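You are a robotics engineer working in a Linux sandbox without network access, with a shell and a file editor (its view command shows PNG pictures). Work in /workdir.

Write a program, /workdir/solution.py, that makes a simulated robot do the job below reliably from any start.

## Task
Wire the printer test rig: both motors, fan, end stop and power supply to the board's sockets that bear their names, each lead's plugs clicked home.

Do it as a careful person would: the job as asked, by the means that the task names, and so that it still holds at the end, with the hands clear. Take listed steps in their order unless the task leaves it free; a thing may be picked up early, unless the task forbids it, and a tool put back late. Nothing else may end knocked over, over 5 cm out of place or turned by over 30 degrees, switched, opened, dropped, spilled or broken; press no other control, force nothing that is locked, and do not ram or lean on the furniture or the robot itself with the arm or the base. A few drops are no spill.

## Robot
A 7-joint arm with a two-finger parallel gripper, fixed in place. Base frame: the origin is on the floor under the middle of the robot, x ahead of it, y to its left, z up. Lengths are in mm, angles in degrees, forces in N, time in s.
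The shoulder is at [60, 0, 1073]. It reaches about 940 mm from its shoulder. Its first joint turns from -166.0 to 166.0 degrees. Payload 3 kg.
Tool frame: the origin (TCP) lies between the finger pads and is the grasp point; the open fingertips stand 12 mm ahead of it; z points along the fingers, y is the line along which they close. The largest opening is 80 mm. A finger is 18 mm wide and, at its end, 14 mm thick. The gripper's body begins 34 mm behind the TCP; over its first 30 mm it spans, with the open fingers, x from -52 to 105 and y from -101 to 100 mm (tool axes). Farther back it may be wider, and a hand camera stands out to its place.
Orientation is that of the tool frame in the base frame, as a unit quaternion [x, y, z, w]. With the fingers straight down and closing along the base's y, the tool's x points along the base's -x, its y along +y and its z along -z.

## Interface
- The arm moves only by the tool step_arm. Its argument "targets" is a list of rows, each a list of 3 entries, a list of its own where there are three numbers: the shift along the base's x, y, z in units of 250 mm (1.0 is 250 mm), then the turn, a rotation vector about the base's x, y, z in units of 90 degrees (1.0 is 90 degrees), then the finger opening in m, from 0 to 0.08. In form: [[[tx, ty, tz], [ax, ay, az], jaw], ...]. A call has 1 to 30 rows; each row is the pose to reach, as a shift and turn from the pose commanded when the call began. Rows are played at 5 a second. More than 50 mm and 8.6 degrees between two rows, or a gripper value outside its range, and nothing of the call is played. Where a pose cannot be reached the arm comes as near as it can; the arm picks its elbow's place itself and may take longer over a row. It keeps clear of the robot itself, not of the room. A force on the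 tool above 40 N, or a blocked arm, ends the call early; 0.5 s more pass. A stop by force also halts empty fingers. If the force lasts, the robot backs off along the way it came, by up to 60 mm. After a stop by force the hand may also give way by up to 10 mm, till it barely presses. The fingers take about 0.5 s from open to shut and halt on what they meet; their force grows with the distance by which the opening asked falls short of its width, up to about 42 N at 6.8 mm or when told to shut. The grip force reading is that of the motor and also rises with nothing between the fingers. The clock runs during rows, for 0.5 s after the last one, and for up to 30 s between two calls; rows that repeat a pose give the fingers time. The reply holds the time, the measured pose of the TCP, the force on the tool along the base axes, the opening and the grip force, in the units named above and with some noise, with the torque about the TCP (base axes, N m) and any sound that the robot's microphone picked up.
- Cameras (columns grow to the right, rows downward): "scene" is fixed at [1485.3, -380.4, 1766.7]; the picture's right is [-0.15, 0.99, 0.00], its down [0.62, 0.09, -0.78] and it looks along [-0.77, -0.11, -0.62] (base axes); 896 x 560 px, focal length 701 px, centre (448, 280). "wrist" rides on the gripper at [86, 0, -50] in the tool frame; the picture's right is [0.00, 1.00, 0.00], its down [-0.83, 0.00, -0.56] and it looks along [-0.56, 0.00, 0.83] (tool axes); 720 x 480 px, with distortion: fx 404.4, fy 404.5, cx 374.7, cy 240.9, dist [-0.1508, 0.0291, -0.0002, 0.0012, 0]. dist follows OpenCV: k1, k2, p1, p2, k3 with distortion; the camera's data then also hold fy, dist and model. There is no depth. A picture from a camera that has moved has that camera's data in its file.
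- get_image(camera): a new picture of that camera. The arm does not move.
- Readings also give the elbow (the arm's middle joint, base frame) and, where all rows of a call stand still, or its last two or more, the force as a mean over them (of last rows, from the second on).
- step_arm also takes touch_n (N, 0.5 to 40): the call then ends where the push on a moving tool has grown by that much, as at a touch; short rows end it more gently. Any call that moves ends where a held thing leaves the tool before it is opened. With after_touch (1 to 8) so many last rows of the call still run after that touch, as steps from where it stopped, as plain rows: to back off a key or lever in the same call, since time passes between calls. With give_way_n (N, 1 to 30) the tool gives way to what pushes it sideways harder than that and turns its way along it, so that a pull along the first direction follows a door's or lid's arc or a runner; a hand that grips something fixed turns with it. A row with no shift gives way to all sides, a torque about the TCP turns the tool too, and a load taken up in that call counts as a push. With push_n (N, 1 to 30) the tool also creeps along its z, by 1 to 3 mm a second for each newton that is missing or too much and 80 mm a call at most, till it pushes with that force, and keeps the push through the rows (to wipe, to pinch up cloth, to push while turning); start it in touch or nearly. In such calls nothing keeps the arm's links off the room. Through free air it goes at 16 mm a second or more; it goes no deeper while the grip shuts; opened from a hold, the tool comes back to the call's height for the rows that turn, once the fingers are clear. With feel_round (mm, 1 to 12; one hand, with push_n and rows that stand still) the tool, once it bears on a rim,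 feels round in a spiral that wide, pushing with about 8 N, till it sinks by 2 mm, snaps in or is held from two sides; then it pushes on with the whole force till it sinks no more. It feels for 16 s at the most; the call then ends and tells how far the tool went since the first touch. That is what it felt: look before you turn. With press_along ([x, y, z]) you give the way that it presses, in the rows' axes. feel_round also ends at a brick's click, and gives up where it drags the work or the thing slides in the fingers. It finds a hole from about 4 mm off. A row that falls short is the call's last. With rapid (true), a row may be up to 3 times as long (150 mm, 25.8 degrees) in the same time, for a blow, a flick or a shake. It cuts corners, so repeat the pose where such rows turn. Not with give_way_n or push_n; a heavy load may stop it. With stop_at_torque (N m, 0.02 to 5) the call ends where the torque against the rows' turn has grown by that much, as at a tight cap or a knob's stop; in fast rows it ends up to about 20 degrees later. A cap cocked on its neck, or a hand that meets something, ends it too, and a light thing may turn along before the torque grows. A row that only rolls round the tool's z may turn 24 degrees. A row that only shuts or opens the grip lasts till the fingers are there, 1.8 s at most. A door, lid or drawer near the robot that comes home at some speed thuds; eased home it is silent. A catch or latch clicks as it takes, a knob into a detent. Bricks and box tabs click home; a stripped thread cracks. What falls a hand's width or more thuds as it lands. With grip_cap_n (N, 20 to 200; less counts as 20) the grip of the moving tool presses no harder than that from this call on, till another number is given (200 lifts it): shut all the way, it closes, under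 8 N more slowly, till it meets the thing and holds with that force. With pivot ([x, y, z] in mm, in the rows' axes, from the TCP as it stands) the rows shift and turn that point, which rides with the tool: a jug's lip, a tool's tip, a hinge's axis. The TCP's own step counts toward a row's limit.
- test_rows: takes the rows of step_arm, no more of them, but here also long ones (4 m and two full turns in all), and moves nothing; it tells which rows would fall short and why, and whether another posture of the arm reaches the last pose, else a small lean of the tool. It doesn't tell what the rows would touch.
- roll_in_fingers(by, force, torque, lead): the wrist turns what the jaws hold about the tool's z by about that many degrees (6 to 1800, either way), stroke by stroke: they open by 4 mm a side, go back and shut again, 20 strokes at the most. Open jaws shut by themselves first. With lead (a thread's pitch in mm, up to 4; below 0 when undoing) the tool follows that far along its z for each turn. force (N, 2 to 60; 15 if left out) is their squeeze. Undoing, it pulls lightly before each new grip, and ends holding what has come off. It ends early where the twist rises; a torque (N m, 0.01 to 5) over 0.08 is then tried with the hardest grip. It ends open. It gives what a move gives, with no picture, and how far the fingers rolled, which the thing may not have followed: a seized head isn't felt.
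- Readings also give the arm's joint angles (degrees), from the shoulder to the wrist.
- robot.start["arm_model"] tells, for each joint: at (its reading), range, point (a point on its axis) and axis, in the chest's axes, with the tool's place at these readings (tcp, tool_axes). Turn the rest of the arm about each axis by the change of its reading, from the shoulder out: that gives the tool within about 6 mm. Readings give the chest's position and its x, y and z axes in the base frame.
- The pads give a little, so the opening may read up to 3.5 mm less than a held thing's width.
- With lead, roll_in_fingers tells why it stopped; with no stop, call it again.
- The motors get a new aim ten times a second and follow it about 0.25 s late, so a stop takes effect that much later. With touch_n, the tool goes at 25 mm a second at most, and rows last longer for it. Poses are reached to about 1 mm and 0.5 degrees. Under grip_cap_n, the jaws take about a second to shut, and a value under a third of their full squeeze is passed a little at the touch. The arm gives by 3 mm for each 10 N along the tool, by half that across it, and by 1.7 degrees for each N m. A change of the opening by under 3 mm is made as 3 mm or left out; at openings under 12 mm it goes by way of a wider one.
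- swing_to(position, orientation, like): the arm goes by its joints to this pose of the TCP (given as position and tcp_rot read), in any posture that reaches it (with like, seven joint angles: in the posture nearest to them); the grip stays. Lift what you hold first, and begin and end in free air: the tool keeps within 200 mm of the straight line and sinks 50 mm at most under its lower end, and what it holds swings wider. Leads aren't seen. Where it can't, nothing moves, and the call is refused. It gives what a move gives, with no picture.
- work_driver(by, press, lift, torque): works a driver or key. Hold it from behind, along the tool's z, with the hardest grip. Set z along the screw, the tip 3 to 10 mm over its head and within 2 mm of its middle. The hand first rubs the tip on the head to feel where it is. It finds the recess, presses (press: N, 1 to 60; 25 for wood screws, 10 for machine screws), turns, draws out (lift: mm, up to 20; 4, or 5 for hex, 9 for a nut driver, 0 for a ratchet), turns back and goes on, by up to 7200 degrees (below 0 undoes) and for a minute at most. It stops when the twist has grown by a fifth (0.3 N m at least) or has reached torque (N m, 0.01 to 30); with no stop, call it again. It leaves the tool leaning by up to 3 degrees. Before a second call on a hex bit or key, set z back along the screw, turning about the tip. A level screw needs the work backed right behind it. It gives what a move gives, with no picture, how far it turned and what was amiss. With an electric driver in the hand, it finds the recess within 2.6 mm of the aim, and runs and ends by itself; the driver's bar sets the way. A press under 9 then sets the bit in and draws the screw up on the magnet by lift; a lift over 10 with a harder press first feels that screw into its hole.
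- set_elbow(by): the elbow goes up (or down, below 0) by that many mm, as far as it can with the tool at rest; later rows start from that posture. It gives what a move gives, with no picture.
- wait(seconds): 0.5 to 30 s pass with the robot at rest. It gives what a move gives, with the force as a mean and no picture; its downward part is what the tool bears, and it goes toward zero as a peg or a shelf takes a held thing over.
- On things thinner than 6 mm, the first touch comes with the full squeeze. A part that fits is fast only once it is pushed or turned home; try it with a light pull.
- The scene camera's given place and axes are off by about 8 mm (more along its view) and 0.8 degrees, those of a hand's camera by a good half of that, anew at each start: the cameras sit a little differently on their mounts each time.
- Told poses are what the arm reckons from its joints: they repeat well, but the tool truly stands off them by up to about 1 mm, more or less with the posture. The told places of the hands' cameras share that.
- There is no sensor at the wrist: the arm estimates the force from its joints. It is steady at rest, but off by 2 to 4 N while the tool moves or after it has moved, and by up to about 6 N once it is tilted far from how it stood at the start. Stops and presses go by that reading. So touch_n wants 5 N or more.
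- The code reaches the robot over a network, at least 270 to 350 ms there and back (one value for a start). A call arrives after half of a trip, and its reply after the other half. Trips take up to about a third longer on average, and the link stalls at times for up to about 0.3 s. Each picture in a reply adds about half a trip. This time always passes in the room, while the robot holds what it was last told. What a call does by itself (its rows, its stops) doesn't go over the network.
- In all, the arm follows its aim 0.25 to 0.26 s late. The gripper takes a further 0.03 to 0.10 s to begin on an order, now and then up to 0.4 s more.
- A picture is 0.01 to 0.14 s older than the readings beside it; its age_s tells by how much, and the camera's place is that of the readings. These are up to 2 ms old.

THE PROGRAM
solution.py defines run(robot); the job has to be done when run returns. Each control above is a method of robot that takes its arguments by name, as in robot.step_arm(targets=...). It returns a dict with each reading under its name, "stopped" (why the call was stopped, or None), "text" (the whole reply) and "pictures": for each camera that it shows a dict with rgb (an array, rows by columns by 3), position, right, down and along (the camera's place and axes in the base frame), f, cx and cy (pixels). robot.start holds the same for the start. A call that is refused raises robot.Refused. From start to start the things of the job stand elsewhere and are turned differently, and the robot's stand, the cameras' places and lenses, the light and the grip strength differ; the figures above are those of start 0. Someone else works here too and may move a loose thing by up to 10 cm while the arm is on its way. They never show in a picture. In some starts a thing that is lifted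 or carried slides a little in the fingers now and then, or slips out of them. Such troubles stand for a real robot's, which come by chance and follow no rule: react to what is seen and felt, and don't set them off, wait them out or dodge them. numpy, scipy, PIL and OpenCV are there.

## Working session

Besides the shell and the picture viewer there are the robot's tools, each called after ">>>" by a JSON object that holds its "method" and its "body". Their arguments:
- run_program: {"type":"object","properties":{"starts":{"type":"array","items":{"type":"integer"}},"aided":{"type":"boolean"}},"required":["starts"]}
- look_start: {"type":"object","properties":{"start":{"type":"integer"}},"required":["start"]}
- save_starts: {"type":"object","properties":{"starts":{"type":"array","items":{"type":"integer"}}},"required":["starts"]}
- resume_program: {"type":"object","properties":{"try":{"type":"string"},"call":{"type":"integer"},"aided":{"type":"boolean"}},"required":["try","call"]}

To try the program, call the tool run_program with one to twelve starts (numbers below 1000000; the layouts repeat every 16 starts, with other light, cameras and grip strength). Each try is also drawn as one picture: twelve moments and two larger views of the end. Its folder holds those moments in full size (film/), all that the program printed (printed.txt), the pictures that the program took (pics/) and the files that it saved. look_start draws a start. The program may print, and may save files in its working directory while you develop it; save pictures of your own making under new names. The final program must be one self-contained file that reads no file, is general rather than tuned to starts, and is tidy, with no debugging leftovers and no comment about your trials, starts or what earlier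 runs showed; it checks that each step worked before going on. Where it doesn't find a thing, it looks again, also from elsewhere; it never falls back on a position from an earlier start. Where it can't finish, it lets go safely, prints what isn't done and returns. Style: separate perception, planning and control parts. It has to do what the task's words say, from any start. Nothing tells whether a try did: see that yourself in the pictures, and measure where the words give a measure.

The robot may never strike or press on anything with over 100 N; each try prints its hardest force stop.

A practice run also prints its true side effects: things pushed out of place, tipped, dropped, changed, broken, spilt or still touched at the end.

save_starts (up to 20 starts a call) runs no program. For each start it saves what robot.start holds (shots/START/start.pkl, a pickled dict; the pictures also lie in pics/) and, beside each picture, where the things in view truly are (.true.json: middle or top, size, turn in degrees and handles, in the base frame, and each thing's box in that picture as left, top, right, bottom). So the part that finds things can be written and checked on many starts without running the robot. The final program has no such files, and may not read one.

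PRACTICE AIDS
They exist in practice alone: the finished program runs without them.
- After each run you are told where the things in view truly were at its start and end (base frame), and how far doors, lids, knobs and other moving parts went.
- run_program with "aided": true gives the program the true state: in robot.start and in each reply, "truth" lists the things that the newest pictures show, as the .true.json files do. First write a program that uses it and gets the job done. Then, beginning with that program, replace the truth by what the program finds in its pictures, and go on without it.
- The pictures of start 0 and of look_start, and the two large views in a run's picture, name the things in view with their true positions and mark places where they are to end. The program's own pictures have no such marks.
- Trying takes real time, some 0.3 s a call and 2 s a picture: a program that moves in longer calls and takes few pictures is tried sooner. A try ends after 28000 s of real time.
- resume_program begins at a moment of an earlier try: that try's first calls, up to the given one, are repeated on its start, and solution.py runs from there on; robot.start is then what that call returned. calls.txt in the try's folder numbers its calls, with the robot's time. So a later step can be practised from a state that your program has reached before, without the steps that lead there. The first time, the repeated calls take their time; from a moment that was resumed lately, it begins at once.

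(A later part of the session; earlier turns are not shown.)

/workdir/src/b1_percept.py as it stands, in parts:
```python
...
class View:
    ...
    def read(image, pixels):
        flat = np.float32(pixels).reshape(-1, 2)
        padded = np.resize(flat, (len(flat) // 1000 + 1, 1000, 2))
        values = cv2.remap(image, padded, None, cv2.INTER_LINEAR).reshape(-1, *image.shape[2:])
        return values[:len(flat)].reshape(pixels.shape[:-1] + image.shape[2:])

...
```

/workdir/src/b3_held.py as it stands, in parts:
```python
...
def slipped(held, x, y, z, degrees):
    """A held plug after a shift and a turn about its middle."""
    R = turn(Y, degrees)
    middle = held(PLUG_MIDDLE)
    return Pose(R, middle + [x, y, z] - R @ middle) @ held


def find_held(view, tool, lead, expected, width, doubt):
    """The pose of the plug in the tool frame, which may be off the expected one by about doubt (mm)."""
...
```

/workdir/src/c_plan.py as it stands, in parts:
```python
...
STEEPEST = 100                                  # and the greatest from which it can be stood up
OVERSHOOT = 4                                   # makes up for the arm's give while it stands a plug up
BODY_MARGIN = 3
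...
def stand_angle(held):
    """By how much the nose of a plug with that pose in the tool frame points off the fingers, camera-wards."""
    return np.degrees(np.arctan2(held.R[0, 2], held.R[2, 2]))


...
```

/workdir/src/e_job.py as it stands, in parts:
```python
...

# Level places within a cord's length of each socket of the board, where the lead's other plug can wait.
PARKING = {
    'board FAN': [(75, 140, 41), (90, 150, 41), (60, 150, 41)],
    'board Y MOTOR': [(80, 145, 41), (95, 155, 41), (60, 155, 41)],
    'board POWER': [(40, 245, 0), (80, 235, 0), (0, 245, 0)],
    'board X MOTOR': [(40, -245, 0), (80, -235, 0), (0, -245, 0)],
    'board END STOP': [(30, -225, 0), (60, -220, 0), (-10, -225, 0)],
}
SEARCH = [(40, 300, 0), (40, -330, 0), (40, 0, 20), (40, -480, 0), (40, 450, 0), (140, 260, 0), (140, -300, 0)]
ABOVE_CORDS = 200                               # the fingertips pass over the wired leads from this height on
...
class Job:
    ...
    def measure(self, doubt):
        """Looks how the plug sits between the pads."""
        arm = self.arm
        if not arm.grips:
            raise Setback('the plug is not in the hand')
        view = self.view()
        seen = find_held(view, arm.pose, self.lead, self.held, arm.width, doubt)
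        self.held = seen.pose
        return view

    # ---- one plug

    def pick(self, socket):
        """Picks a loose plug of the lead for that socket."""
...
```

```bash
cd /workdir && cat src/d_ctrl.py src/b3_held.py dev/hook.py dev/mk.sh dev/lib.py dev/sh.py dev/t6.py
```

```text
# ======================================================================================================
# Control
# ======================================================================================================

class Arm:
    """Moves the hand through poses that are given in the working frame."""

    def __init__(self, robot):
        self.robot = robot
        self.reply = robot.start
        self.frame = Pose()
        self.jaw = min(80.0, self.reply['width'])
        self.aim = self.pose
        self.sounds = Counter()
        self.hitch = None                       # why the last move ended early

    @property
    def pose(self):
        told = Pose(Rotation.from_quat(self.reply['tcp_rot']).as_matrix(), self.reply['position'])
        return self.frame.inv @ told

    @property
    def width(self):
        return self.reply['width']

    @property
    def grips(self):
        return self.width > 8 and self.width - self.jaw > 0.5 and self.reply['grip_force'] > 5

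    @property
    def wound_up(self):
        joints = self.reply['joint angles']
        return abs(joints[2]) > 60 or abs(joints[4]) > 75

    @property
    def force(self):
        return self.frame.R.T @ np.asarray(self.reply.get('mean force', self.reply['ft_force']), float)

    def work_in(self, frame):
        self.aim = frame.inv @ self.frame @ self.aim
        self.frame = frame

    def row(self, pose):
        shift = self.frame.R @ (pose.p - self.aim.p) / 250
        swing = self.frame.R @ turn_vector(pose.R @ self.aim.R.T) / 90
        return [shift.tolist(), swing.tolist(), self.jaw / 1000]

    def note(self, reply):
        """Takes in the reply to a move; tells whether the move came to its end."""
        self.reply = reply
        self.sounds.update(re.findall('snap|pop', str(reply.get('heard', ''))))
        self.hitch = reply['stopped'] or ('a pose is out of reach' if 'out of reach' in reply['text'] else None)
        if self.hitch:
            self.aim = self.pose
        return not self.hitch

    def follow(self, poses, jaw=None, rest=0, **options):
        """Plays the poses as rows; tells whether they were all reached without a stop."""
        if jaw is not None:
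            self.jaw = float(jaw)
        poses = list(poses) or [self.aim]
        poses += poses[-1:] * rest
        while poses:
            n = 1
            while n < min(30, len(poses)) and norm(turn_vector(poses[n].R @ self.aim.R.T)) < 165:
                n += 1
            if not self.note(self.robot.step_arm(targets=[self.row(pose) for pose in poses[:n]], **options)):
                return False
            self.aim, poses = poses[n - 1], poses[n:]
        return True

    def swing(self, pose, joints):
        """Goes to the pose by the joints, into about that posture; tells whether it got there."""
        goal = self.frame @ pose
        like = joints + np.eye(7)[0] * heading(self.frame.R[:, 0])
        try:
            reply = self.robot.swing_to(position=goal.p.tolist(), orientation=Rotation.from_matrix(goal.R).as_quat().tolist(),
                                        like=like.tolist())
        except self.robot.Refused:
            return False
        self.aim = pose
        return self.note(reply)

    def picture(self, camera='wrist'):
        return self.robot.get_image(camera=camera)['pictures'][camera]


# ---- a plug between the pads

def held_outline(view, tool, model, held, width):
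    """Points on a held plug's outline (tool frame), their outward directions in the picture and their radii."""
    cores = held(model.cores[:3])
    outlines = view.project(tool(cores))
    scale = view.scale(tool(held.p))
    rows = []
    for k, (core, outline) in enumerate(zip(cores, outlines)):
        order = cv2.convexHull(np.float32(outline), returnPoints=False)[:, 0]
        for i, j in zip(order, np.roll(order, -1)):
            edge = outline[j] - outline[i]
            along = np.linspace(0.08, 0.92, int(norm(edge) / 4) + 1)[:, None]
            if len(along) < 2:
                continue
            normal = edge[::-1] * [1, -1] / norm(edge)
            pixels = outline[i] + along * edge + normal * model.radii[k] * scale
            bare = np.all([outline_distance(pixels, outlines[m]) > (model.radii[m] + 0.4) * scale
                           for m in range(3) if m != k], 0)
            rows += [(*point, *normal, model.radii[k]) for point in (core[i] + along * (core[j] - core[i]))[bare]]
    rows = np.array(rows)
    pinched = (abs(rows[:, 0]) < 9) & (rows[:, 2] < 12)
    half = np.where(pinched, width / 2 - rows[:, 5], np.inf)
    middle = held(PLUG_MIDDLE)[1]
    rows[:, 1] = np.clip(rows[:, 1], middle - half, middle + half)
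    return rows[:, :3], rows[:, 3:5], rows[:, 5]


def slipped(held, x, y, z, degrees):
    """A held plug after a shift and a turn about its middle."""
    R = turn(Y, degrees)
    middle = held(PLUG_MIDDLE)
    return Pose(R, middle + [x, y, z] - R @ middle) @ held


def find_held(view, tool, lead, expected, width, doubt):
    """The pose of the plug in the tool frame, which may be off the expected one by about doubt (mm)."""
    model = PlugModel(lead)
    light = np.sqrt(view.rgb + 8)

    def edge_strength(sigma):
        soft = cv2.GaussianBlur(light, (0, 0), sigma)
        slopes = np.dstack([cv2.Sobel(soft, cv2.CV_32F, 1, 0), cv2.Sobel(soft, cv2.CV_32F, 0, 1)]) * sigma / 8

        def across(pixels, normals):
            return norm(view.read(slopes[..., :3].copy(), pixels) * normals[..., :1]
                        + view.read(slopes[..., 3:].copy(), pixels) * normals[..., 1:], axis=-1)
        return across

    def shown(points, normals, radii):
        local = view.pose.inv(tool(points))
        return view.pixels_of(local) + normals * (radii * view.focal[0] / local[..., 2])[..., None]

    across, colour = edge_strength(1.6), view.colour(lead.colour)
    shifts = np.stack(np.meshgrid(np.arange(-9, 9.1, 1.0), np.arange(-1.5, 1.6, 0.5), np.arange(-9, 9.1, 0.75)), -1)
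    shifts = shifts.reshape(-1, 1, 3)
    inside = np.concatenate([skin(box(-5, 5, -3, 3, -17, -3), 5), skin(box(-1, 1, -1, 1, 1, 5), 2)])
    best = []
    for degrees in np.arange(-36, 37, 4):
        held = slipped(expected, 0, 0, 0, degrees)
        points, normals, radii = held_outline(view, tool, model, held, width)
        strength = across(shown(points + shifts, normals, radii), normals)
        score = np.mean(strength / (strength + 0.35), 1) + 0.25 * view.sample(colour, tool(held(inside) + shifts)).mean(1)
        score -= 0.012 * np.log1p((norm(shifts[:, 0], axis=1) ** 2 + (degrees / 4) ** 2) / doubt ** 2)
        best.append((score.max(), *shifts[np.argmax(score), 0], degrees))
    state = np.array(max(best)[1:])

    across, steps = edge_strength(0.9), np.arange(-3, 3.01, 0.25)
    for _ in range(3):
        held = slipped(expected, *state)
        points, normals, radii = held_outline(view, tool, model, held, width)
        pixels = shown(points, normals, radii)
        strength = across(pixels[:, None] + steps[:, None] * normals[:, None], normals[:, None])
        peak = np.argmax(strength * (1 - 0.03 * steps ** 2), 1)
        height = strength[np.arange(len(peak)), peak]
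        weight = (abs(steps[peak]) < 2.9) * height / (height + 0.3)
        edges, own = pixels + steps[peak, None] * normals, held.inv(points)

        def misses(s):
            off = ((shown(slipped(expected, *s)(own), normals, radii) - edges) * normals).sum(1)
            return np.r_[off * weight, s / [doubt, 2, doubt, 4 * doubt] * 0.5]

        fit = least_squares(misses, state, loss='soft_l1', f_scale=0.4)
        state = fit.x
    on_edges = (abs(fit.fun[:-4]) < 0.8 * weight) & (height > 0.15)
    return Sighting(slipped(expected, *state), on_edges.mean())


# ---------------- development hook
import pickle,time,traceback
np.set_printoptions(precision=1,suppress=True,linewidth=220)
DBG={}; LOG=[]; G={}; CL=None
def _truth(col=''):
    out=[]; F=G['job'].arm.frame
    for t in G.get('truth') or []:
        if t['name'].endswith('plug') and t['name'].startswith(col):
            y=np.radians(t['yaw']); ti=np.radians(t['tilt']); a=np.array([np.sin(y)*np.sin(ti),-np.cos(y)*np.sin(ti),-np.cos(ti)])
            out.append((F.inv(np.array(t['centre'])+[0,0,.3])-F.R.T@a*.5,F.R.T@a,t))
    return out
def _now(): return f"[{G['n']}|{G['job'].arm.reply['time_s']:.0f}]"
class _R:
    def __init__(s,r): s.r=r; s.start=r.start
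    def __getattr__(s,k):
        f=getattr(s.r,k)
        if k=='Refused': return f
        def g(**kw):
            try: r=f(**kw)
            except s.r.Refused as e: print('   REFUSED',k,str(e)[:200]); raise
            G['n']+=1
            if k=='get_image':
                G['truth']=r.get('truth'); j=G.get('job'); p=dict(r['pictures'][kw['camera']])
                p['rgb']=cv2.imencode('.png',p['rgb'])[1]
                LOG.append(dict(pic=p,cam=kw['camera'],n=G['n'],step=G.get('step'),truth=G['truth'],tool=(j.arm.pose.R,j.arm.pose.p),width=j.arm.width,frame=(j.arm.frame.R,j.arm.frame.p),mount=(j.mount.R,j.mount.p),gains=j.gains,plugged=set(j.plan.plugged)))
            elif k in('step_arm','swing_to'):
                a=G['job'].arm; P=a.frame.inv(r['position']); st=r['stopped'] or ('SHORT' if 'out of reach' in r['text'] else None); h=r.get('heard')
                print(G['n'],G.get('step'),round(r['time_s'],1),len(kw['targets']) if k=='step_arm' else ('SWING',np.round(kw['like'])),kw.get('touch_n',''),P,hand_angles(a.frame.R.T@Rotation.from_quat(r['tcp_rot']).as_matrix()),'F',a.frame.R.T@np.array(r.get('mean force',r['ft_force'])),r['width'],r['grip_force'],np.round(r['joint angles']),'|',re.sub(r'(?m)^(time_s|position|tcp_rot|ft_force|moment|width|grip_force|joint angles|elbow|chest \w+|mean force|joints allow[^:]*):.*$','',r['text']).replace('\n',' ').strip()[:300],file=CL,flush=True)
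                if st or h or (G.get('step') or '').startswith('insert') and 'mean force' in r and abs(r['mean force'][2])>4:
                    print(f"     [{G['n']}]",P,'F',a.frame.R.T@np.array(r.get('mean force',r['ft_force'])),'w',r['width'],r['grip_force'],(st or '')[:70],h or '')
            return r
        return g
def _wrap(cls,name,after=None):
    f=getattr(cls,name) if cls else globals()[name]
    def g(*a,**k):
        old=G.get('step')
        if cls is Job and name!='measure':
            G['step']=name+' '+a[0].lead.colour+' '+' '.join(x for x in a[1:] if isinstance(x,str)); print(_now(),G['step'])
        try: r=f(*a,**k)
        finally: G['step']=old
        if after: after(r,*a,**k)
        return r
    if cls: setattr(cls,name,g)
    else: globals()[name]=g
def _P(p): return (p.R,p.p)
def _plugs(r,views,lead,*a):
    LOG[-1].setdefault('plugs',[]).extend((lead.colour,_P(s.pose),s.score) for s in r)
    for s in r:
        m=s.pose(PLUG_MIDDLE); t=min(_truth(lead.colour),key=lambda t:norm(t[0]-m),default=None)
        print(f"   #{len(LOG)-1} plug",m,'dir',round(heading(s.pose.R[:,2])),'dip',round(-np.degrees(np.arcsin(s.pose.R[2,2]))),'roll',round(np.degrees(np.arctan2(abs(s.pose.R[2,0]),abs(s.pose.R[2,1])))),f'sc {s.score:.2f}',*(('err',m-t[0],round(np.degrees(np.arccos(min(1,t[1]@s.pose.R[:,2]))))) if t else ()))
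    if not r: print(f"   #{len(LOG)-1} none; truth",[t[0] for t in _truth(lead.colour)])
def _beta(tool,t,held):
    a=tool.R.T@t[1]; a=a*np.sign(a@[.7,0,.7]); return round(np.degrees(np.arctan2(a[0],a[2]))),round(np.degrees(np.arcsin(a[1])))
def _held(r,view,tool,lead,exp,width,doubt):
    LOG[-1]['held']=(lead.colour,_P(exp),_P(r.pose),doubt,r.score); m=r.pose(PLUG_MIDDLE)
    t=min(_truth(lead.colour),key=lambda t:norm(t[0]-tool.p),default=None)
    print(f"   #{len(LOG)-1} held",m,round(stand_angle(r.pose)),f'sc {r.score:.2f} w {width} exp',exp(PLUG_MIDDLE)[::2],round(stand_angle(exp)),*(('true',tool.inv(t[0]),_beta(tool,t,r.pose)) if t else ()))
def _grasp(g,pl,plug,others,s):
    print('   grasp',*((hand_angles(g.pose.R),g.pose.p,'open',round(g.opening),'w',g.width,'cost',round(g.cost,1),'others',len(others)) if g else (None,)))
def _walls(r,*a): print('   walls',[(round(float(c),1),w.point.round().tolist(),w.facing) for c,w,*_ in r[:2]])
_init=Job.__init__
def _i(s,r): G['job']=s; _init(s,r)
Job.__init__=_i
for _n in ('pick','stand_up','insert','put_down','unplug','check'):
    if hasattr(Job,_n): _wrap(Job,_n)
_wrap(Job,'find_rig',lambda r,j:print('   rig',j.arm.frame.p,round(heading(j.arm.frame.R[:,0]),2),'mount',j.mount.p,np.round(turn_vector(j.mount.R),2).tolist(),np.round(j.gains,2).tolist()))
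_wrap(None,'find_plugs',_plugs); _wrap(None,'find_held',_held); _wrap(Planner,'grasp',_grasp); _wrap(Planner,'stand_up_plans',_walls)
def _take(r,j,*a): print('   took w',j.arm.width,'f',j.arm.reply['grip_force'],'off',j.arm.pose.p-a[0].p)
_wrap(None,'find_mouth',lambda r,v,n,*a: print('   mouth',None if r is None else r-SOCKETS[n].top) if (G.get('step') or '').startswith('insert') else None)
_t=Job.take
def _t2(j,*a):
    try: _t(j,*a)
    finally: _take(0,j,*a)
Job.take=_t2
_lg=Job.let_go
class Enough(Exception): pass
def _lg2(j):
    G['setbacks']=G.get('setbacks',0)+1
    if G['setbacks']>MAXSET: raise Enough()
    _lg(j)
Job.let_go=_lg2; MAXSET=6
_run=run
def run(robot):
    global CL
    G['n']=0; t=time.process_time(); CL=open('calls.log','w')
    try: _run(_R(robot))
    except Exception: traceback.print_exc(limit=-2)
    finally:
        _R(robot).get_image(camera='scene')
        pickle.dump(LOG,open('log.pkl','wb')); print('cpu',round(time.process_time()-t),'\n'+'.'*DOTS)
DOTS=0
#!/bin/bash
cd /workdir; if [ "$1" = final ]; then cat src/*.py > solution.py; else cat src/*.py dev/hook.py $1 > solution.py; fi; python3 -c "exec(open('solution.py').read())" && wc -l solution.py
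import sys,os,glob,json,pickle,time
sys.path.insert(0,'/workdir/dev')
DBG={}
for _f in sorted(glob.glob('/workdir/src/*.py')): exec(compile(open(_f).read(),_f,'exec'))
from sheet import sheet,pics
np.set_printoptions(precision=2,suppress=True,linewidth=200)
def bgr(v): return np.ascontiguousarray(np.clip(v.rgb,0,255).astype(np.uint8)[...,::-1])
def overlay(v,lead,pose,half=30,size=200,txt=''):
    m=PlugModel(lead); c=v.project(pose(PLUG_MIDDLE)); h=half*v.scale(pose(PLUG_MIDDLE)); k=size/(2*h)
    M=np.array([[k,0,size/2-k*c[0]],[0,k,size/2-k*c[1]]]); im=cv2.warpAffine(bgr(v),M,(size,size),flags=cv2.INTER_CUBIC)
    for b in (PLUG_BODY,nose_box(lead)):
        q=v.project(pose(corners(b)))@M[:,:2].T+M[:,2]
        for i in range(8):
            for j in (1,2,4):
                if not i&j: cv2.line(im,tuple(np.int32(q[i]*16)),tuple(np.int32(q[i|j]*16)),(255,255,0),1,cv2.LINE_AA,4)
    cv2.putText(im,txt,(2,12),0,.4,(0,255,255)); return im
def load(run):
    a,_,b=str(run).partition('.'); run=sorted(glob.glob(f'/workdir/runs/{int(a):03d}_start'+(b or '*')))[0]; L=pickle.load(open(run+'/log.pkl','rb'))
    return L
def vw(e):
    p=dict(e['pic']); p['rgb']=cv2.imdecode(p['rgb'],1)
    if e['cam']=='scene': return View(p,Pose(*e['frame']))
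    return View(p,Pose(*e['frame']),Pose(*e['mount']),e['gains'],(Pose(*e['tool']),e['width']))
LEAD={l.colour:l for l in LEADS}
# sh.py run cols scale idx...   (h = all held overlays, p = all plug overlays)
from lib import *
L=load(sys.argv[1]); cols=int(sys.argv[2]); sc=float(sys.argv[3]); ims=[]
for a in sys.argv[4:]:
    if a=='h':
        for i,e in enumerate(L):
            if 'held' in e: c,ex,p,d,s=e['held']; ims.append(overlay(vw(e),LEAD[c],Pose(*e['tool'])@Pose(*p),25,int(300*sc),f'{i} {s:.2f} {stand_angle(Pose(*p)):.0f}'))
    elif a=='p':
        for i,e in enumerate(L):
            for c,p,s in e.get('plugs',[]): ims.append(overlay(vw(L[i-1]),LEAD[c],Pose(*p),40,int(300*sc),f'{i} {s:.2f}'))
    else:
        e=L[int(a)]; v=vw(e); im=bgr(v)
        if e['cam']=='scene':
            c=v.project(np.array([30,0,30.])).astype(int); im=cv2.resize(cv2.getRectSubPix(im,(360,240),(float(c[0]),float(c[1]))),(720,480),interpolation=cv2.INTER_CUBIC)
        im=cv2.resize(im,None,fx=sc,fy=sc,interpolation=cv2.INTER_AREA if sc<1 else cv2.INTER_CUBIC); cv2.putText(im,f"{a} {e['step']}",(3,14),0,.5,(0,255,255)); ims.append(im)
sheet(ims,cols,'/workdir/v/a.png')
from lib import *
L=load(sys.argv[1]); ims=[]
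for i in map(int,sys.argv[2:]):
    e=L[i]; v=vw(e); im=bgr(v)[200:480,265:485]; im=(255*(im/255.)**0.6).astype(np.uint8)
    im=cv2.resize(im,None,fx=1.45,fy=1.45,interpolation=cv2.INTER_CUBIC); cv2.putText(im,str(i),(3,14),0,.5,(0,255,255)); ims.append(im)
sheet(ims,4,'/workdir/v/b.png')
```

```bash
cd /workdir && cat src/b1_percept.py src/b2_plugs.py
```

```text
# ======================================================================================================
# Perception
# ======================================================================================================

BENCH_HEIGHT = 880                              # only where the search for the rig begins


def ramp(value, lo, hi):
    return np.clip((value - lo) / (hi - lo), 0, 1)


class View:
    """A picture with its camera, placed in the working frame."""

    def __init__(self, picture, frame=Pose(), mount=Pose(), gains=(1, 1, 1), hand=None):
        u, _, vt = np.linalg.svd(np.array([picture['right'], picture['down'], picture['along']]).T)
        self.told = Pose(u @ vt, picture['position'])
        self.pose = frame.inv @ self.told @ mount
        self.focal = np.array([picture['f'], picture.get('fy', picture['f'])])
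        self.centre = np.array([picture['cx'], picture['cy']])
        self.dist = np.asarray(picture.get('dist', np.zeros(5)), float)
        self.rgb = np.asarray(picture['rgb'], np.float32) * np.float32(gains)
        self.size = np.array(self.rgb.shape[1::-1])
        self.maps = {}
        self.free = np.ones(self.rgb.shape[:2], np.float32)
        if hand is not None:
            self.hide_fingers(*hand)

    def hide_fingers(self, tool, opening):
        links = [box(-12, 12, opening / 2, opening / 2 + 45, -45, -16) * [1, side, 1] for side in (1, -1)]
        for block in finger_blocks(opening) + links:
            outline = cv2.convexHull(np.int32(self.project(tool(skin(np.sort(block, axis=0), 8)))))
            cv2.fillConvexPoly(self.free, outline, 0)
        self.free = cv2.erode(self.free, np.ones((9, 9), np.uint8))

    def pixels_of(self, local):
        """Where points of the camera's own frame show."""
        x, y = (local[..., k] / np.maximum(local[..., 2], 1.0) for k in (0, 1))
        k1, k2, p1, p2, k3 = self.dist
        r = np.minimum(x * x + y * y, 2.5)
        gain = 1 + r * (k1 + r * (k2 + r * k3))
        bent = [x * gain + 2 * p1 * x * y + p2 * (r + 2 * x * x), y * gain + p1 * (r + 2 * y * y) + 2 * p2 * x * y]
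        return np.stack(bent, -1) * self.focal + self.centre

    def project(self, points):
        return self.pixels_of(self.pose.inv(points))

    def rays(self, pixels):
        matrix = np.array([[self.focal[0], 0, self.centre[0]], [0, self.focal[1], self.centre[1]], [0, 0, 1]])
        flat = cv2.undistortPointsIter(np.asarray(pixels, float).reshape(-1, 1, 2), matrix, self.dist, None, None,
                                       (cv2.TERM_CRITERIA_COUNT, 12, 0))[:, 0]
        rays = np.c_[flat, np.ones(len(flat))] @ self.pose.R.T
        return rays / norm(rays, axis=1, keepdims=True)

    def scale(self, point):
        """Pixels to the millimetre at that point."""
        return self.focal[0] / max(1.0, self.pose.inv(point)[2])

    def shows(self, points, border=5):
        pixels = self.project(points)
        return ((pixels > border) & (pixels < self.size - border)).all(-1)

    @staticmethod
    def read(image, pixels):
        flat = np.float32(pixels).reshape(-1, 2)
        padded = np.resize(flat, (len(flat) // 1000 + 1, 1000, 2))
        values = cv2.remap(image, padded, None, cv2.INTER_LINEAR).reshape(-1, *image.shape[2:])
        return values[:len(flat)].reshape(pixels.shape[:-1] + image.shape[2:])

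    def sample(self, image, points):
        return self.read(image, self.project(points))

    def colour(self, name):
        """How much each pixel looks like that colour, from 0 to 1."""
        if name not in self.maps:
            soft = cv2.GaussianBlur(self.rgb, (0, 0), 0.7)
            hue, _, value = cv2.split(cv2.cvtColor(soft, cv2.COLOR_RGB2HSV))
            vivid = (value - soft.min(2)) / (value + 6)
            light = value / np.median(value)

            def near(middle, half):
                return ramp(abs(wrap(hue - middle)), half + 6, half - 6)

            self.maps = {
                'red': near(358, 17) * ramp(vivid, 0.36, 0.58),
                'yellow': near(46, 14) * ramp(vivid, 0.54, 0.72),
                'green': near(130, 45) * ramp(vivid, 0.2, 0.4),
                'blue': near(220, 28) * ramp(vivid, 0.3, 0.52),
                'white': ramp(vivid, 0.25, 0.15) * ramp(light, 0.55, 0.8),
                'black': ramp(light, 0.5, 0.25) * ramp(vivid, 0.7, 0.45),
                'board': near(150, 50) * ramp(vivid, 0.1, 0.25) * ramp(light, 1.3, 0.9),
            }
        return self.maps[name]


# ---- the rig

def top_points(block, step, inset=0.0):
    x, y = (np.linspace(lo + inset, hi - inset, max(2, int((hi - lo) / step))) for lo, hi in block.T[:2])
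    return np.stack(np.meshgrid(x, y, block[1, 2]), -1).reshape(-1, 3)


def rig_marks():
    """Points of the rig, in groups: the colour that they have and the group's weight."""
    def tops(colour):
        return np.concatenate([top_points(PARTS[n], 9, 1.5) for n, s in SOCKETS.items() if s.colour == colour])

    board = PARTS['board']
    around = top_points(board + [[-16, -16, 0], [16, 16, 0]], 12)
    return [('board', top_points(board, 14, 6), 1.5), ('board', around[box_distance(around, board) > 10], -1.0),
            ('red', tops('red'), 1.0), ('yellow', tops('yellow'), 1.0), ('white', tops('white'), 1.0),
            ('white', top_points(PARTS['supply'], 20, 5), 0.7), ('black', top_points(PARTS['fan'], 12, 5), 0.5)]


RIG_MARKS = rig_marks()


def rig_pose(x, y, z, yaw):
    return Pose(turn(Z, yaw), (x, y, z))


def rig_search(view, around, reach, steps, blur):
    """The best (x, y, z, yaw) of the rig on a grid, and its score."""
    axes = [middle + np.arange(-half, half + 1e-6, step) for middle, half, step in zip(around, reach, steps)]
    places = np.stack(np.meshgrid(*axes[:3]), -1).reshape(-1, 1, 3)
    sigma = blur * view.scale(around[:3])
    maps = {name: cv2.GaussianBlur(view.colour(name), (0, 0), sigma) for name, _, _ in RIG_MARKS}
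    scores = np.array([sum(weight * view.sample(maps[name], places + points @ turn(Z, yaw).T).mean(1)
                           for name, points, weight in RIG_MARKS) for yaw in axes[3]])
    i, j = np.unravel_index(np.argmax(scores), scores.shape)
    return np.r_[places[j, 0], axes[3][i]], scores[i, j]


def spot_rig(view):
    """The rig's rough (x, y, z, yaw) in the base frame from one picture, or None."""
    x, y = np.meshgrid(np.arange(-300, 1100, 5.0), np.arange(-1000, 1000, 5.0))
    plan = view.sample(view.colour('board'), np.stack([x, y, np.full_like(x, BENCH_HEIGHT + 15)], -1))
    plan = cv2.GaussianBlur(plan, (0, 0), 6) - cv2.GaussianBlur(plan, (0, 0), 16)
    found = []
    for _ in range(4):
        k = np.unravel_index(np.argmax(plan), plan.shape)
        guess, _ = rig_search(view, [x[k], y[k], BENCH_HEIGHT, 0], (32, 32, 0, 180), (8, 8, 1, 8), 5)
        found.append(rig_search(view, guess, (9, 9, 20, 6), (3, 3, 10, 2), 2))
        plan[np.hypot(x - x[k], y - y[k]) < 90] = -1
    guess, score = max(found, key=lambda f: f[1])
    return guess if score > 2.7 else None


def find_mouth(view, name, place, reach):
    """The middle of a socket's mouth near that place, on the level of it, or None."""
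    step, socket = 0.25, SOCKETS[name]
    def grid(half):
        return np.meshgrid(*(np.arange(-round(h / step), round(h / step) + 1) * step for h in half), indexing='ij')

    x, y = grid((7, 8.75))
    outside = np.maximum(abs(x) - socket.mouth[0] / 2, abs(y) - socket.mouth[1] / 2)
    template = np.float32(ramp(outside, -0.5, 0.8))
    x, y = grid((7 + reach, 8.75 + reach))
    points = place(np.stack([x, y, np.zeros_like(x)], -1) + socket.top)
    if not view.shows(points).all():
        return None
    mix = {'white': (0.3, 0.4, 0.3), 'red': (1, -0.7, 0), 'yellow': (0.5, 0.5, -0.9)}[socket.colour]
    match = cv2.matchTemplate(view.sample(view.rgb, points) @ np.float32(mix), template, cv2.TM_CCOEFF_NORMED)
    i, j = np.unravel_index(np.argmax(match), match.shape)
    if match[i, j] < 0.72 or not (0 < i < match.shape[0] - 1 and 0 < j < match.shape[1] - 1):
        return None
    shift = [k + (a - c) / (2 * (a - 2 * b + c)) for k, (a, b, c) in ((i, match[i - 1:i + 2, j]), (j, match[i, j - 1:j + 2]))]
    return place(np.r_[np.array(shift) * step - reach, 0] + socket.top)


def survey_rig(pictures, guess):
    """The rig's frame, the hand camera's error on its mount and its colour gains; None if they don't fit."""
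    views = [View(picture) for picture in pictures]
    places = [rig_pose(*rig_search(view, guess, (24, 24, 12, 3), (3, 3, 12, 1.5), 2)[0]) for view in views]
    state = np.r_[guess, np.zeros(6)]
    for reach in (7, 3):
        seen = []
        for view, place in zip(views, places):
            for name, socket in SOCKETS.items():
                mouth = find_mouth(view, name, place, reach)
                if mouth is not None:
                    seen.append((view, socket, view.project(mouth)))
        if len(seen) < 4 * len(views):
            return None

        def misses(s):
            rig, mount = rig_pose(*s[:4]), Pose.of(s[4:])
            return np.concatenate([view.pixels_of((view.told @ mount).inv(rig(socket.top))) - pixel
                                   for view, socket, pixel in seen] + [s[4:7] / 30, s[7:] / 3])

        fit = least_squares(misses, state, loss='soft_l1', f_scale=0.4)
        state = fit.x
        places = [rig_pose(*state[:4])] * len(views)
        for view in views:
            view.pose = view.told @ Pose.of(state[4:])
    if np.median(abs(fit.fun)) > 0.6:
        return None
    rims = [view.sample(view.rgb, places[0](socket.top + np.array([[-5.8, 0, 0], [5.8, 0, 0]])))
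            for view, socket, _ in seen if socket.colour == 'white']
    rims = np.concatenate(rims)
    tint = np.median(rims / rims.mean(1, keepdims=True), 0)
    return places[0], Pose.of(state[4:]), 1 / tint


# ---- loose plugs

Sighting = namedtuple('Sighting', 'pose score')

LOOKALIKES = {colour: [PARTS[n] for n, s in SOCKETS.items() if s.colour == colour] for colour in ('red', 'yellow', 'white')}
LOOKALIKES['red'] += [PARTS['switch board']]
LOOKALIKES['white'] += [PARTS[n] for n in ('supply', 'left motor', 'right motor', 'heat sinks')] + LABELS
LOOKALIKES['green'] = [PARTS['board']] + [PARTS[n] + [[39, -2, 0], [2, 2, 2]] for n in ('left motor', 'right motor')]
LOOKALIKES['blue'] = []


def first_hit(origin, rays, blocks):
    """How far each ray goes till it meets one of the boxes."""
    hit = np.full(len(rays), np.inf)
    for block in blocks:
        t = (block[:, None] - origin) / np.where(rays == 0, 1e-9, rays)
        near, far = t.min(0).max(1), t.max(0).min(1)
        hit = np.minimum(hit, np.where((near < far) & (near > 0), near, np.inf))
    return hit


def blobs(view, colour):
    """Rays to the patches of that colour that have about a plug's size; cords are too thin to count."""
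    ahead = view.pose.R[:, 2]
    scale = view.scale(view.pose.p + ahead * (view.pose.p[2] - 20) / max(0.4, -ahead[2]))
    disc = cv2.getStructuringElement(cv2.MORPH_ELLIPSE, (int(3.3 * scale) * 2 + 1,) * 2)
    mask = cv2.morphologyEx(np.uint8(view.colour(colour) * view.free > 0.5), cv2.MORPH_CLOSE, np.ones((3, 3), np.uint8))
    _, _, stats, middles = cv2.connectedComponentsWithStats(cv2.morphologyEx(mask, cv2.MORPH_OPEN, disc))
    area = stats[:, cv2.CC_STAT_AREA] / scale ** 2
    middles = middles[(area > 50) & (area < 1800)]
    return view.rays(middles) if len(middles) else np.zeros((0, 3))


def plug_places(views, colour):
    """Places above the bench where two views agree on a plug-sized patch of that colour."""
    rays = [blobs(view, colour) for view in views]
    found = []
    for i, j in itertools.combinations(range(len(views)), 2):
        a, b = views[i].pose.p, views[j].pose.p
        for u, v in itertools.product(rays[i], rays[j]):
            s, t = np.linalg.lstsq(np.c_[u, -v], b - a, rcond=None)[0]
            place, gap = (a + s * u + b + t * v) / 2, norm(a + s * u - b - t * v)
            inside = any(box_distance(place, block) < 2.5 for block in LOOKALIKES[colour])
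            if gap < 5 and min(s, t) > 60 and -8 < place[2] < 130 and not inside:
                found.append((gap - norm(a - b) / 50, place))
    places = []
    for _, place in sorted(found, key=lambda f: f[0]):
        if all(norm(place - other) > 11 for other in places):
            places.append(place)
    return places


def outline_distance(pixels, points):
    """About how far each pixel lies outside the convex outline of the points."""
    hull = points[cv2.convexHull(np.float32(points), returnPoints=False)[:, 0]]
    edges = np.roll(hull, -1, 0) - hull
    normals = edges[:, ::-1] * [1, -1] / (norm(edges, axis=1, keepdims=True) + 1e-9)
    return (normals @ pixels.T - (hull * normals).sum(1)[:, None]).max(0)


class PlugModel:
    """A plug as rounded boxes: body, nose, black strain relief and the cord's beginning."""

    def __init__(self, lead):
        parts = [(PLUG_BODY, 1.0), (nose_box(lead) + [[0, 0, -2], [0, 0, 0]], 0.7),
                 (PLUG_RELIEF, 1.5), (box(-1.75, 1.75, -1.75, 1.75, -33, -26), 0.9)]
        self.cores = np.array([corners(block + [[r], [-r]]) for block, r in parts])
        self.radii = np.array([r for _, r in parts])
        self.colour = lead.colour


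class Patch:
    """The part of a view round a place, for comparing with a plug's outline."""

    def __init__(self, view, place, model, mm):
        self.view, self.model, self.scale = view, model, view.scale(place)
        self.soft = max(1.2, mm * self.scale)
        steps = np.arange(-27, 27.1, mm) * self.scale
        pixels = np.stack(np.meshgrid(steps, steps), -1).reshape(-1, 2)
        self.pixels = pixels[norm(pixels, axis=1) < 27.1 * self.scale] + view.project(place)
        rays, origin = view.rays(self.pixels), view.pose.p
        solid = first_hit(origin, rays, PARTS.values())
        alike = first_hit(origin, rays, [block + [[-1], [1]] for block in LOOKALIKES[model.colour]])
        usable = (solid > norm(place - origin) - 6) & ~(np.isfinite(alike) & (alike <= solid))
        self.weight = view.read(view.free, self.pixels) * usable
        self.colour, self.black = (view.read(view.colour(name), self.pixels) for name in (model.colour, 'black'))

    def draw(self, pose, grow=0.0):
        """Where the lead's colour and the black should show."""
        outlines = self.view.project(pose(self.model.cores))
        body, nose, relief, cord = (ramp(outline_distance(self.pixels, points) - (r + grow) * self.scale, self.soft, -self.soft)
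                                    for points, r in zip(outlines, self.model.radii))
        solid = np.maximum(body, nose)
        if pose.R[:, 2] @ (pose.p - self.view.pose.p) > 0:
            return np.maximum(solid * (1 - relief), cord), relief * (1 - cord)
        return np.maximum(solid, cord * (1 - relief)), relief * (1 - solid)

    def misses(self, pose):
        colour, black = self.draw(pose)
        return np.r_[(colour - self.colour) * self.weight, 0.7 * black * (1 - self.black) * self.weight]

    def agreement(self, pose):
        """The share of the plug that is in sight, and how well its outline fits there (1 at best)."""
        inner, wide = self.draw(pose, -0.5)[0], sum(self.draw(pose, 3.0))
        ring = np.clip(wide - sum(self.draw(pose, 0.7)), 0, 1) * self.weight
        seen = inner * self.weight
        return seen.sum() / (inner.sum() + 1), seen @ self.colour / (seen.sum() + 1) - ring @ self.colour / (ring.sum() + 1)


def plug_turns():
    """A coarse spread of the ways that a plug can be turned."""
    for dip, count in ((-30, 12), (0, 18), (25, 16), (50, 12), (75, 6)):
        for yaw, roll in itertools.product(np.arange(count) * 360 / count, (90, 45, 0, -45)):
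            yield turn(Z, yaw) @ turn(Y, 90 + dip) @ turn(Z, roll)


PLUG_TURNS = list(plug_turns())


def settle(patches, pose, rounds):
    """The pose near that one whose outline fits the patches best, and what is left of the misfit."""
    middle = pose(PLUG_MIDDLE)

    def moved(six):
        R = turn(six[3:], 5) @ pose.R
        return Pose(R, middle + six[:3] - R @ PLUG_MIDDLE)

    def misses(six):
        trial = moved(six)
        sunk = min(0.0, trial(corners(PLUG_BODY))[:, 2].min() + 0.5)
        return np.concatenate([patch.misses(trial) for patch in patches] + [[sunk], six * 0.03])

    six, miss = np.zeros(6), misses(np.zeros(6))
    for _ in range(rounds):
        slope = np.array([(misses(six + step) - miss) / 0.15 for step in np.eye(6) * 0.15])
        step = np.linalg.solve(slope @ slope.T + 0.3 * np.eye(6), -slope @ miss)
        tries = [(misses(six + step * k), six + step * k) for k in (2.0, 1.0, 0.4)]
        better, there = min(tries, key=lambda t: t[0] @ t[0])
        if better @ better > miss @ miss - 0.02:
            break
        miss, six = better, there
    return moved(six), miss @ miss


def refine_plug(views, lead, pose):
    """A plug's pose from the views that show it, starting at that pose."""
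    model, middle = PlugModel(lead), pose(PLUG_MIDDLE)
    patches = [Patch(view, middle, model, 0.6) for view in views if view.shows(middle)]
    pose, _ = settle(patches, pose, 8)
    fits = [fit for share, fit in (patch.agreement(pose) for patch in patches) if share > 0.5]
    return Sighting(pose, (np.mean(fits) + min(fits)) / 2 if len(fits) > 1 else 0.0)


def fit_plug(views, lead, place):
    """The plug at about that place, whichever way it is turned."""
    model = PlugModel(lead)
    patches = [Patch(view, place, model, 1.3) for view in views if view.shows(place)]
    poses = [Pose(R, place - R @ (PLUG_MIDDLE + Z)) for R in PLUG_TURNS]
    costs = [sum(norm(patch.misses(pose)) ** 2 for patch in patches) for pose in poses]
    starts = []
    for k in np.argsort(costs):
        if all(norm(poses[k].R[:, 2] - s.R[:, 2]) > 0.6 or abs(poses[k].R[:, 0] @ s.R[:, 0]) < 0.8 for s in starts):
            starts.append(poses[k])
            if len(starts) == 6:
                break
    pose, _ = min((settle(patches, start, 8) for start in starts), key=lambda fit: fit[1])
    return refine_plug(views, lead, pose)


def find_plugs(views, lead, taken=()):
    """The loose plugs of that lead that the views show; those in the sockets named are left out."""
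    found = []
    for place in plug_places(views, lead.colour)[:8]:
        known = [seated(name) for name in taken] + [s.pose for s in found]
        if all(norm(place - pose(PLUG_MIDDLE)) > 14 for pose in known) and colour_fill(views, lead.colour, place) > 0.6:
            sighting = fit_plug(views, lead, place)
            if sighting.score > 0.55:
                found.append(sighting)
    return sorted(found, key=lambda s: -s.score)[:2]


def colour_fill(views, colour, place):
    """How much of that colour the views show round a place."""
    ball = place + corners(box(-2.5, 2.5, -2.5, 2.5, -2.5, 2.5))
    return np.mean([view.sample(view.colour(colour), ball).mean() for view in views
                    if view.sample(view.free, place[None])[0] > 0.5] or [0])


def leads_near(views, plug):
    """Points round a plug, clear of it, that all views show in a lead's colour: cords and other plugs."""
    middle = plug(PLUG_MIDDLE)
    side, up = np.arange(-40, 40, 2.0), np.arange(max(2, middle[2] - 14), middle[2] + 12, 3.0)
    points = np.stack(np.meshgrid(middle[0] + side, middle[1] + side, up), -1).reshape(-1, 3)
    points = points[box_distance(plug.inv(points), box(-8, 8, -5.5, 5.5, -34, 7)) > 3.5]
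    for block in PARTS.values():
        points = points[box_distance(points, block) > 1.5]
    views = [view for view in views if view.shows(middle, 30)]
    for view in views:
        own = view.project(plug(corners(box(-8, 8, -5.5, 5.5, -20, 7))))
        points = points[outline_distance(view.project(points), own) > view.scale(middle)]
    hits = [np.min([view.sample(np.maximum(view.colour(lead.colour), 1 - view.free), points) for view in views], 0)
            for lead in LEADS]
    return points[np.max(hits, 0) > 0.6]


def is_seated(views, lead, socket):
    """Whether the views show a plug of the lead in that socket."""
    plug = seated(socket)
    body = plug(skin(box(-5, 5, -3, 3, -17, -6), 3))
    views = [view for view in views if view.shows(body).all() and view.sample(view.free, body).min() > 0.5]
    fills = [view.sample(view.colour(lead.colour), body).mean() for view in views]
    mouths = sum(find_mouth(view, socket, Pose(), 2) is not None for view in views)
    return len(views) > 1 and np.median(fills) > 0.45 and mouths < 2
```

```bash
cd /workdir && python3 - <<'E'
import re
p='src/e_job.py'; s=open(p).read()
a=s.index("# Level places within"); b=s.index("SEARCH = ")
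s=s[:a]+'''# Level places within a cord's length of each socket of the board, where the lead's other plug can wait.
PARKING = {
    'board FAN': [(64, 130, 41), (76, 140, 41), (52, 140, 41)],
    'board Y MOTOR': [(66, 132, 41), (78, 142, 41), (54, 142, 41)],
    'board POWER': [(25, 245, 0), (60, 240, 0), (0, 250, 0)],
    'board X MOTOR': [(25, -245, 0), (60, -240, 0), (0, -250, 0)],
    'board END STOP': [(20, -220, 0), (50, -215, 0), (-10, -225, 0)],
}
'''+s[b:]
s=s.replace('''        seen = find_held(view, arm.pose, self.lead, self.held, arm.width, doubt)
        self.held = seen.pose
''','''        seen = find_held(view, arm.pose, self.lead, self.held, arm.width, doubt)
        if seen.score < 0.5:
            guesses = [slipped(self.held, 0, 0, 0, angle - stand_angle(self.held)) for angle in (-90, -30, 30, 90)]
            others = [find_held(view, arm.pose, self.lead, guess, arm.width, 4.0) for guess in guesses]
            seen = max([seen] + [other for other in others if other.score > seen.score + 0.1], key=lambda s: s.score)
        self.held = seen.pose
''')
open(p,'w').write(s)
p='src/c_plan.py'; s=open(p).read()
s=s.replace("OVERSHOOT = 4 ","OVERSHOOT = 7 ")
open(p,'w').write(s)
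E
dev/mk.sh
```

```text
1533 solution.py
```

>>> {"method": "run_program", "body": {"starts": [4,7], "aided": true}}

```text
start 4: the program ran to its end; ended at 697 s after 364 calls; force stops 6, the hardest at 56 N; side effects: rig red lead b is still touched; picture: runs/017_start4/film.png
truly, at the start (base frame, mm): green motor lead middle [614.0, 295.0, 883.0]; green plug middle [559.0, 349.0, 885.0], turned -117.0 degrees; green plug middle [538.0, 307.0, 885.0], turned -117.0 degrees; red fan lead middle [613.0, 216.0, 883.0]; red plug middle [547.0, 255.0, 885.0], turned -103.0 degrees; red plug middle [536.0, 208.0, 885.0], turned -103.0 degrees; yellow power lead middle [556.0, -276.0, 883.0]; yellow plug middle [481.0, -259.0, 885.0], turned -85.0 degrees; yellow plug middle [485.0, -306.0, 885.0], turned -85.0 degrees; white switch lead middle [629.0, -308.0, 883.0]; white plug middle [553.0, -319.0, 885.0], turned -64.0 degrees; white plug middle [573.0, -362.0, 885.0], turned -64.0 degrees; blue motor lead middle [630.0, -462.0, 883.0]; blue plug middle [570.0, -415.0, 885.0], turned -110.0 degrees; blue plug middle [553.0, -460.0, 885.0], turned -110.0 degrees; glass wash jar middle [740.0, 20.0, 925.0], turned -90.0 degrees
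truly, at the end (base frame, mm): green motor lead middle [604.0, 278.0, 883.0]; green plug middle [559.0, 347.0, 885.0], turned -131.0 degrees; green plug middle [533.0, 297.0, 885.0], turned -130.0 degrees; red fan lead middle [587.0, -94.0, 922.0]; red plug middle [528.0, -27.0, 905.0], turned 170.0 degrees; red plug middle [578.0, -116.0, 936.0], turned -91.0 degrees; white switch lead middle [629.0, -308.0, 883.0]; blue motor lead middle [630.0, -462.0, 883.0]; blue plug middle [570.0, -415.0, 885.0], turned -110.0 degrees; blue plug middle [553.0, -460.0, 885.0], turned -110.0 degrees; frame corner middle [751.0, -150.0, 889.0], turned -90.0 degrees; glass wash jar middle [740.0, 20.0, 925.0], turned -90.0 degrees; empty spool middle [855.0, 85.0, 903.0], turned -82.0 degrees; wire brush middle [740.0, 240.0, 900.0], turned -87.0 degrees; filament dryer dial middle [954.0, -120.0, 923.0], turned to 0.0 degrees (shut 0.0, open 180.0); sponge middle [850.0, 215.0, 896.0]
truly, parts that move: frame corner screw turns from 0 (shut) to 1440 (open) degrees: 0 at the start, 0 to 0 on the way, 0 at the end; filament dryer dial turns from 0 (shut) to 180 (open) degrees: 0 at the start, 0 to 0 on the way, 0 at the end
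15.2 30.6  
     [300] [-7.3 -1.  46. ] F [-0.  -0.7 11.8] w 15.2 31.3  snap
[304|585] pick red FAN
   #56 plug [40.8 79.9 20. ] dir -138 dip -20 roll 25 sc 0.91 err [ 2.   2.4 -1.1] 136
   grasp None
fan lead: no plug can be gripped where it lies, so it is laid anew
[310|591] unplug red board FAN
   took w 15.4 f 17.8 off [ 0.1 -0.3  0.4]
     [316] [-3.7  0.2 67. ] F [ 0.7  0.3 -0.8] w 15.2 31.0  pop
   #57 held [-1.2  1.   9.4] 24 sc 0.71 w 15.2 exp [-0.8  8.3] 25 true [-0.4 -0.4  8. ] (24, 0)
[317|608] insert red board FAN
   #58 held [-0.5  1.1  9.2] 31 sc 0.65 w 15.2 exp [-1.2  9.4] 24 true [ 0.7 -0.4  7.7] (19, 0)
   mouth [0.  0.4 0. ]
     [326] [-5.2 -0.4 48.3] F [-0.7  1.1  6.3] w 15.2 31.3  
     [327] [-5.4 -0.5 46.2] F [-2.3  1.9 12.3] w 15.2 30.9  
     [328] [-4.8 -0.5 42.6] F [-1.3  0.7 11.9] w 15.2 30.5  snap
[332|637] pick red FAN
   #61 plug [ 57.7 107.8  49.2] dir -151 dip -2 roll 86 sc 0.92 err [ 1.2  0.7 -0.2] 26
   grasp [ 28.9 -10.    0. ] [ 61.3 109.8  55.4] open 24 w 11.0 cost 12.0 others 2527
   took w 10.6 f 16.7 off [ 0.3 -0.5 -0.3]
   #63 held [ 3.9 -0.2  5.9] 79 sc 0.80 w 10.6 exp [3.1 6.2] 82 true [ 5.2 -0.5  6. ] (82, -64)
[346|658] stand_up red FAN
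   walls [(1.2, [7.0, -128.0, 24.0], 0), (1.7, [71.0, -104.0, 24.0], 0)]
     [348] [  24.  -128.6   54.5] F [ 0.7 -0.  -1.4] w 10.6 17.4  pop
   #64 held [-3.1  1.1 11.1] 24 sc 0.80 w 10.6 exp [0.6 9.1] 25 true [-2.3 -0.7 10.3] (26, 1)
[352|680] insert red FAN
     [354] [ 28.2 -88.7  34. ] F [-8.3 -1.4 11.5] w 10.1 31.2 the force on the tool passed its limit at 56 N (the readings are from  
     [357] [ 32.9 -44.5  40.5] F [1.7 1.5 1. ] w 10.3 31.1 the force on the tool passed its limit at 40 N (the readings are from  
   #65 held [ 1.1 -0.6  6. ] 51 sc 0.67 w 10.3 exp [-3.1 11.1] 24 true [ 2.4 -0.3  4.9] (23, 28)
   mouth [-0.4  0.8  0. ]
fan lead: the plug can not go in as it is held
Traceback (most recent call last):
  File "solution.py", line 1306, in insert
    home = self.home(socket)
  File "solution.py", line 1292, in home
    raise Setback('the plug can not go in as it is held')
<run_path>.Setback: the plug can not go in as it is held

During handling of the above exception, another exception occurred:

Traceback (most recent call last):
  File "solution.py", line 1417, in wire
    self.let_go()
    ~~~~~~~~~~~^^
  File "solution.py", line 1521, in _lg2
    if G['setbacks']>MAXSET: raise Enough()
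                             ^^^^^^^^^^^^^^
<run_path>.Enough
cpu 76

start 7: the program ran to its end; ended at 1292 s after 669 calls; force stops 0; side effects: rig white lead a is still touched; picture: runs/017_start7/film.png
truly, at the start (base frame, mm): green motor lead middle [778.0, 259.0, 883.0]; green plug middle [723.0, 311.0, 885.0], turned -116.0 degrees; green plug middle [702.0, 268.0, 885.0], turned -116.0 degrees; red fan lead middle [654.0, 221.0, 883.0]; red plug middle [583.0, 251.0, 885.0], turned -95.0 degrees; red plug middle [580.0, 203.0, 885.0], turned -95.0 degrees; yellow power lead middle [749.0, -300.0, 883.0]; yellow plug middle [673.0, -292.0, 885.0], turned -78.0 degrees; yellow plug middle [683.0, -339.0, 885.0], turned -78.0 degrees; white switch lead middle [660.0, -448.0, 883.0]; white plug middle [597.0, -405.0, 885.0], turned -108.0 degrees; white plug middle [584.0, -450.0, 885.0], turned -105.0 degrees; blue motor lead middle [686.0, -512.0, 883.0]; blue plug middle [612.0, -509.0, 885.0], turned -74.0 degrees; blue plug middle [619.0, -547.0, 885.0], turned -78.0 degrees; wire brush middle [840.0, 190.0, 900.0], turned -87.0 degrees
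truly, at the end (base frame, mm): green motor lead middle [679.0, -27.0, 963.0]; green plug middle [697.0, -93.0, 950.0], turned 90.0 degrees; green plug middle [613.0, -22.0, 915.0], turned -91.0 degrees; red fan lead middle [668.0, -84.0, 950.0]; red plug middle [676.0, -159.0, 914.0], turned 91.0 degrees; red plug middle [613.0, -55.0, 915.0], turned -91.0 degrees; yellow power lead middle [660.0, 37.0, 972.0]; yellow plug middle [632.0, 78.0, 940.0], turned -90.0 degrees; yellow plug middle [612.0, 11.0, 915.0], turned -90.0 degrees; white switch lead middle [634.0, -125.0, 922.0]; white plug middle [606.0, -88.0, 931.0], turned 90.0 degrees; white plug middle [624.0, -141.0, 900.0], turned -72.0 degrees; blue motor lead middle [666.0, -57.0, 941.0]; blue plug middle [613.0, -122.0, 915.0], turned -89.0 degrees; blue plug middle [696.0, -13.0, 950.0], turned -90.0 degrees; frame corner screw middle [820.0, -178.0, 902.0], turned to 0.0 degrees (shut 0.0, open 1440.0)
truly, parts that move: frame corner screw turns from 0 (shut) to 1440 (open) degrees: 0 at the start, 0 to 0 on the way, 0 at the end; spares case latch slides from 0 (shut) to 26 (open) mm: 0 at the start, 0 to 0 on the way, 0 at the end
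   9.6] (96, -1)
[615|1185] stand_up white board END STOP
   walls [(2.1, [7.0, -128.0, 24.0], 0), (5.3, [-1.0, -118.0, 24.0], 90)]
   #133 held [-4.3  1.4 14.7] 23 sc 0.71 w 15.3 exp [-1.1 13.2] 25 true [-3.7  0.8 14.1] (22, 0)
[621|1200] insert white board END STOP
   #134 held [-4.6  0.9 15.6] 15 sc 0.62 w 15.3 exp [-4.3 14.7] 23 true [-3.6 -0.3 13.7] (22, 0)
   mouth [0.5 0.3 0. ]
     [630] [ -8.6 -33.9  54.5] F [-1.8  0.2  4.6] w 15.3 17.9  
     [631] [ -6.7 -33.9  53.8] F [-2.   0.5 11.8] w 15.3 18.3  
     [632] [ -6.  -33.9  53.4] F [ 1.2 -1.  16.8] w 15.3 18.4  
     [633] [ -4.7 -33.9  52.1] F [ 4.1 -0.6 19.8] w 15.3 18.4  
     [634] [ -4.4 -34.   51.4] F [ 4.4 -0.2 20.8] w 15.3 18.1  
     [635] [ -4.  -34.   50.3] F [ 5.2 -0.  21.5] w 15.3 17.9  
     [639] [ -5.3 -33.3  50.7] F [ 2.4 -1.6  8.7] w 15.3 17.6  
     [640] [ -4.8 -33.3  50.4] F [ 0.1 -0.9 16.6] w 15.3 18.5  
     [641] [ -4.1 -33.4  49.8] F [ 2.  -0.4 20. ] w 15.3 17.9  
     [642] [ -2.6 -33.5  48.9] F [ 3.6 -0.6 20.6] w 15.6 18.2  
     [643] [ -2.4 -33.3  48.4] F [ 6.2 -1.8 22.2] w 15.6 18.5  
     [648] [-11.9 -33.6  45.8] F [-4.3  0.1  9.5] w 15.3 18.0  
     [649] [-12.3 -33.5  44.7] F [-5.8  0.5 15.6] w 15.3 18.6  
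     [650] [-11.8 -33.7  44.5] F [-6.7  0.5 20.2] w 15.3 18.5  
     [651] [-10.7 -33.7  44.1] F [-7.2  0.7 23.7] w 15.6 17.7  
     [656] [ -3.7 -33.   48.5] F [-4.1 -0.6 13. ] w 15.6 17.4  
     [657] [ -2.8 -33.   47.9] F [-1.5 -0.  17.5] w 15.6 18.6  
     [658] [ -1.6 -33.   47. ] F [ 0.4  0.4 20.3] w 15.6 18.6  
     [659] [ -1.1 -33.2  46.5] F [ 2.   0.9 21.5] w 15.6 17.9  
     [664] [-13.1 -33.3  44.4] F [-0.3  0.3  5.2] w 15.6 18.5  
     [665] [-12.6 -33.3  41.3] F [-1.5 -0.3  8.4] w 15.6 18.2  
     [666] [-13.7 -33.   40.1] F [-7.9 -0.1 16.6] w 15.6 18.2  
     [667] [-13.9 -33.2  39.7] F [-11.    1.7  20.3] w 15.6 18.1  
end stop lead: the plug did not click home
Traceback (most recent call last):
  File "solution.py", line 1481, in g
    try: r=f(*a,**k)
           ~^^^^^^^^
  File "solution.py", line 1315, in insert
    raise Setback('the plug did not click home')
<run_path>.Setback: the plug did not click home

During handling of the above exception, another exception occurred:

Traceback (most recent call last):
  File "solution.py", line 1417, in wire
    self.let_go()
    ~~~~~~~~~~~^^
  File "solution.py", line 1521, in _lg2
    if G['setbacks']>MAXSET: raise Enough()
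                             ^^^^^^^^^^^^^^
<run_path>.Enough
cpu 137
```

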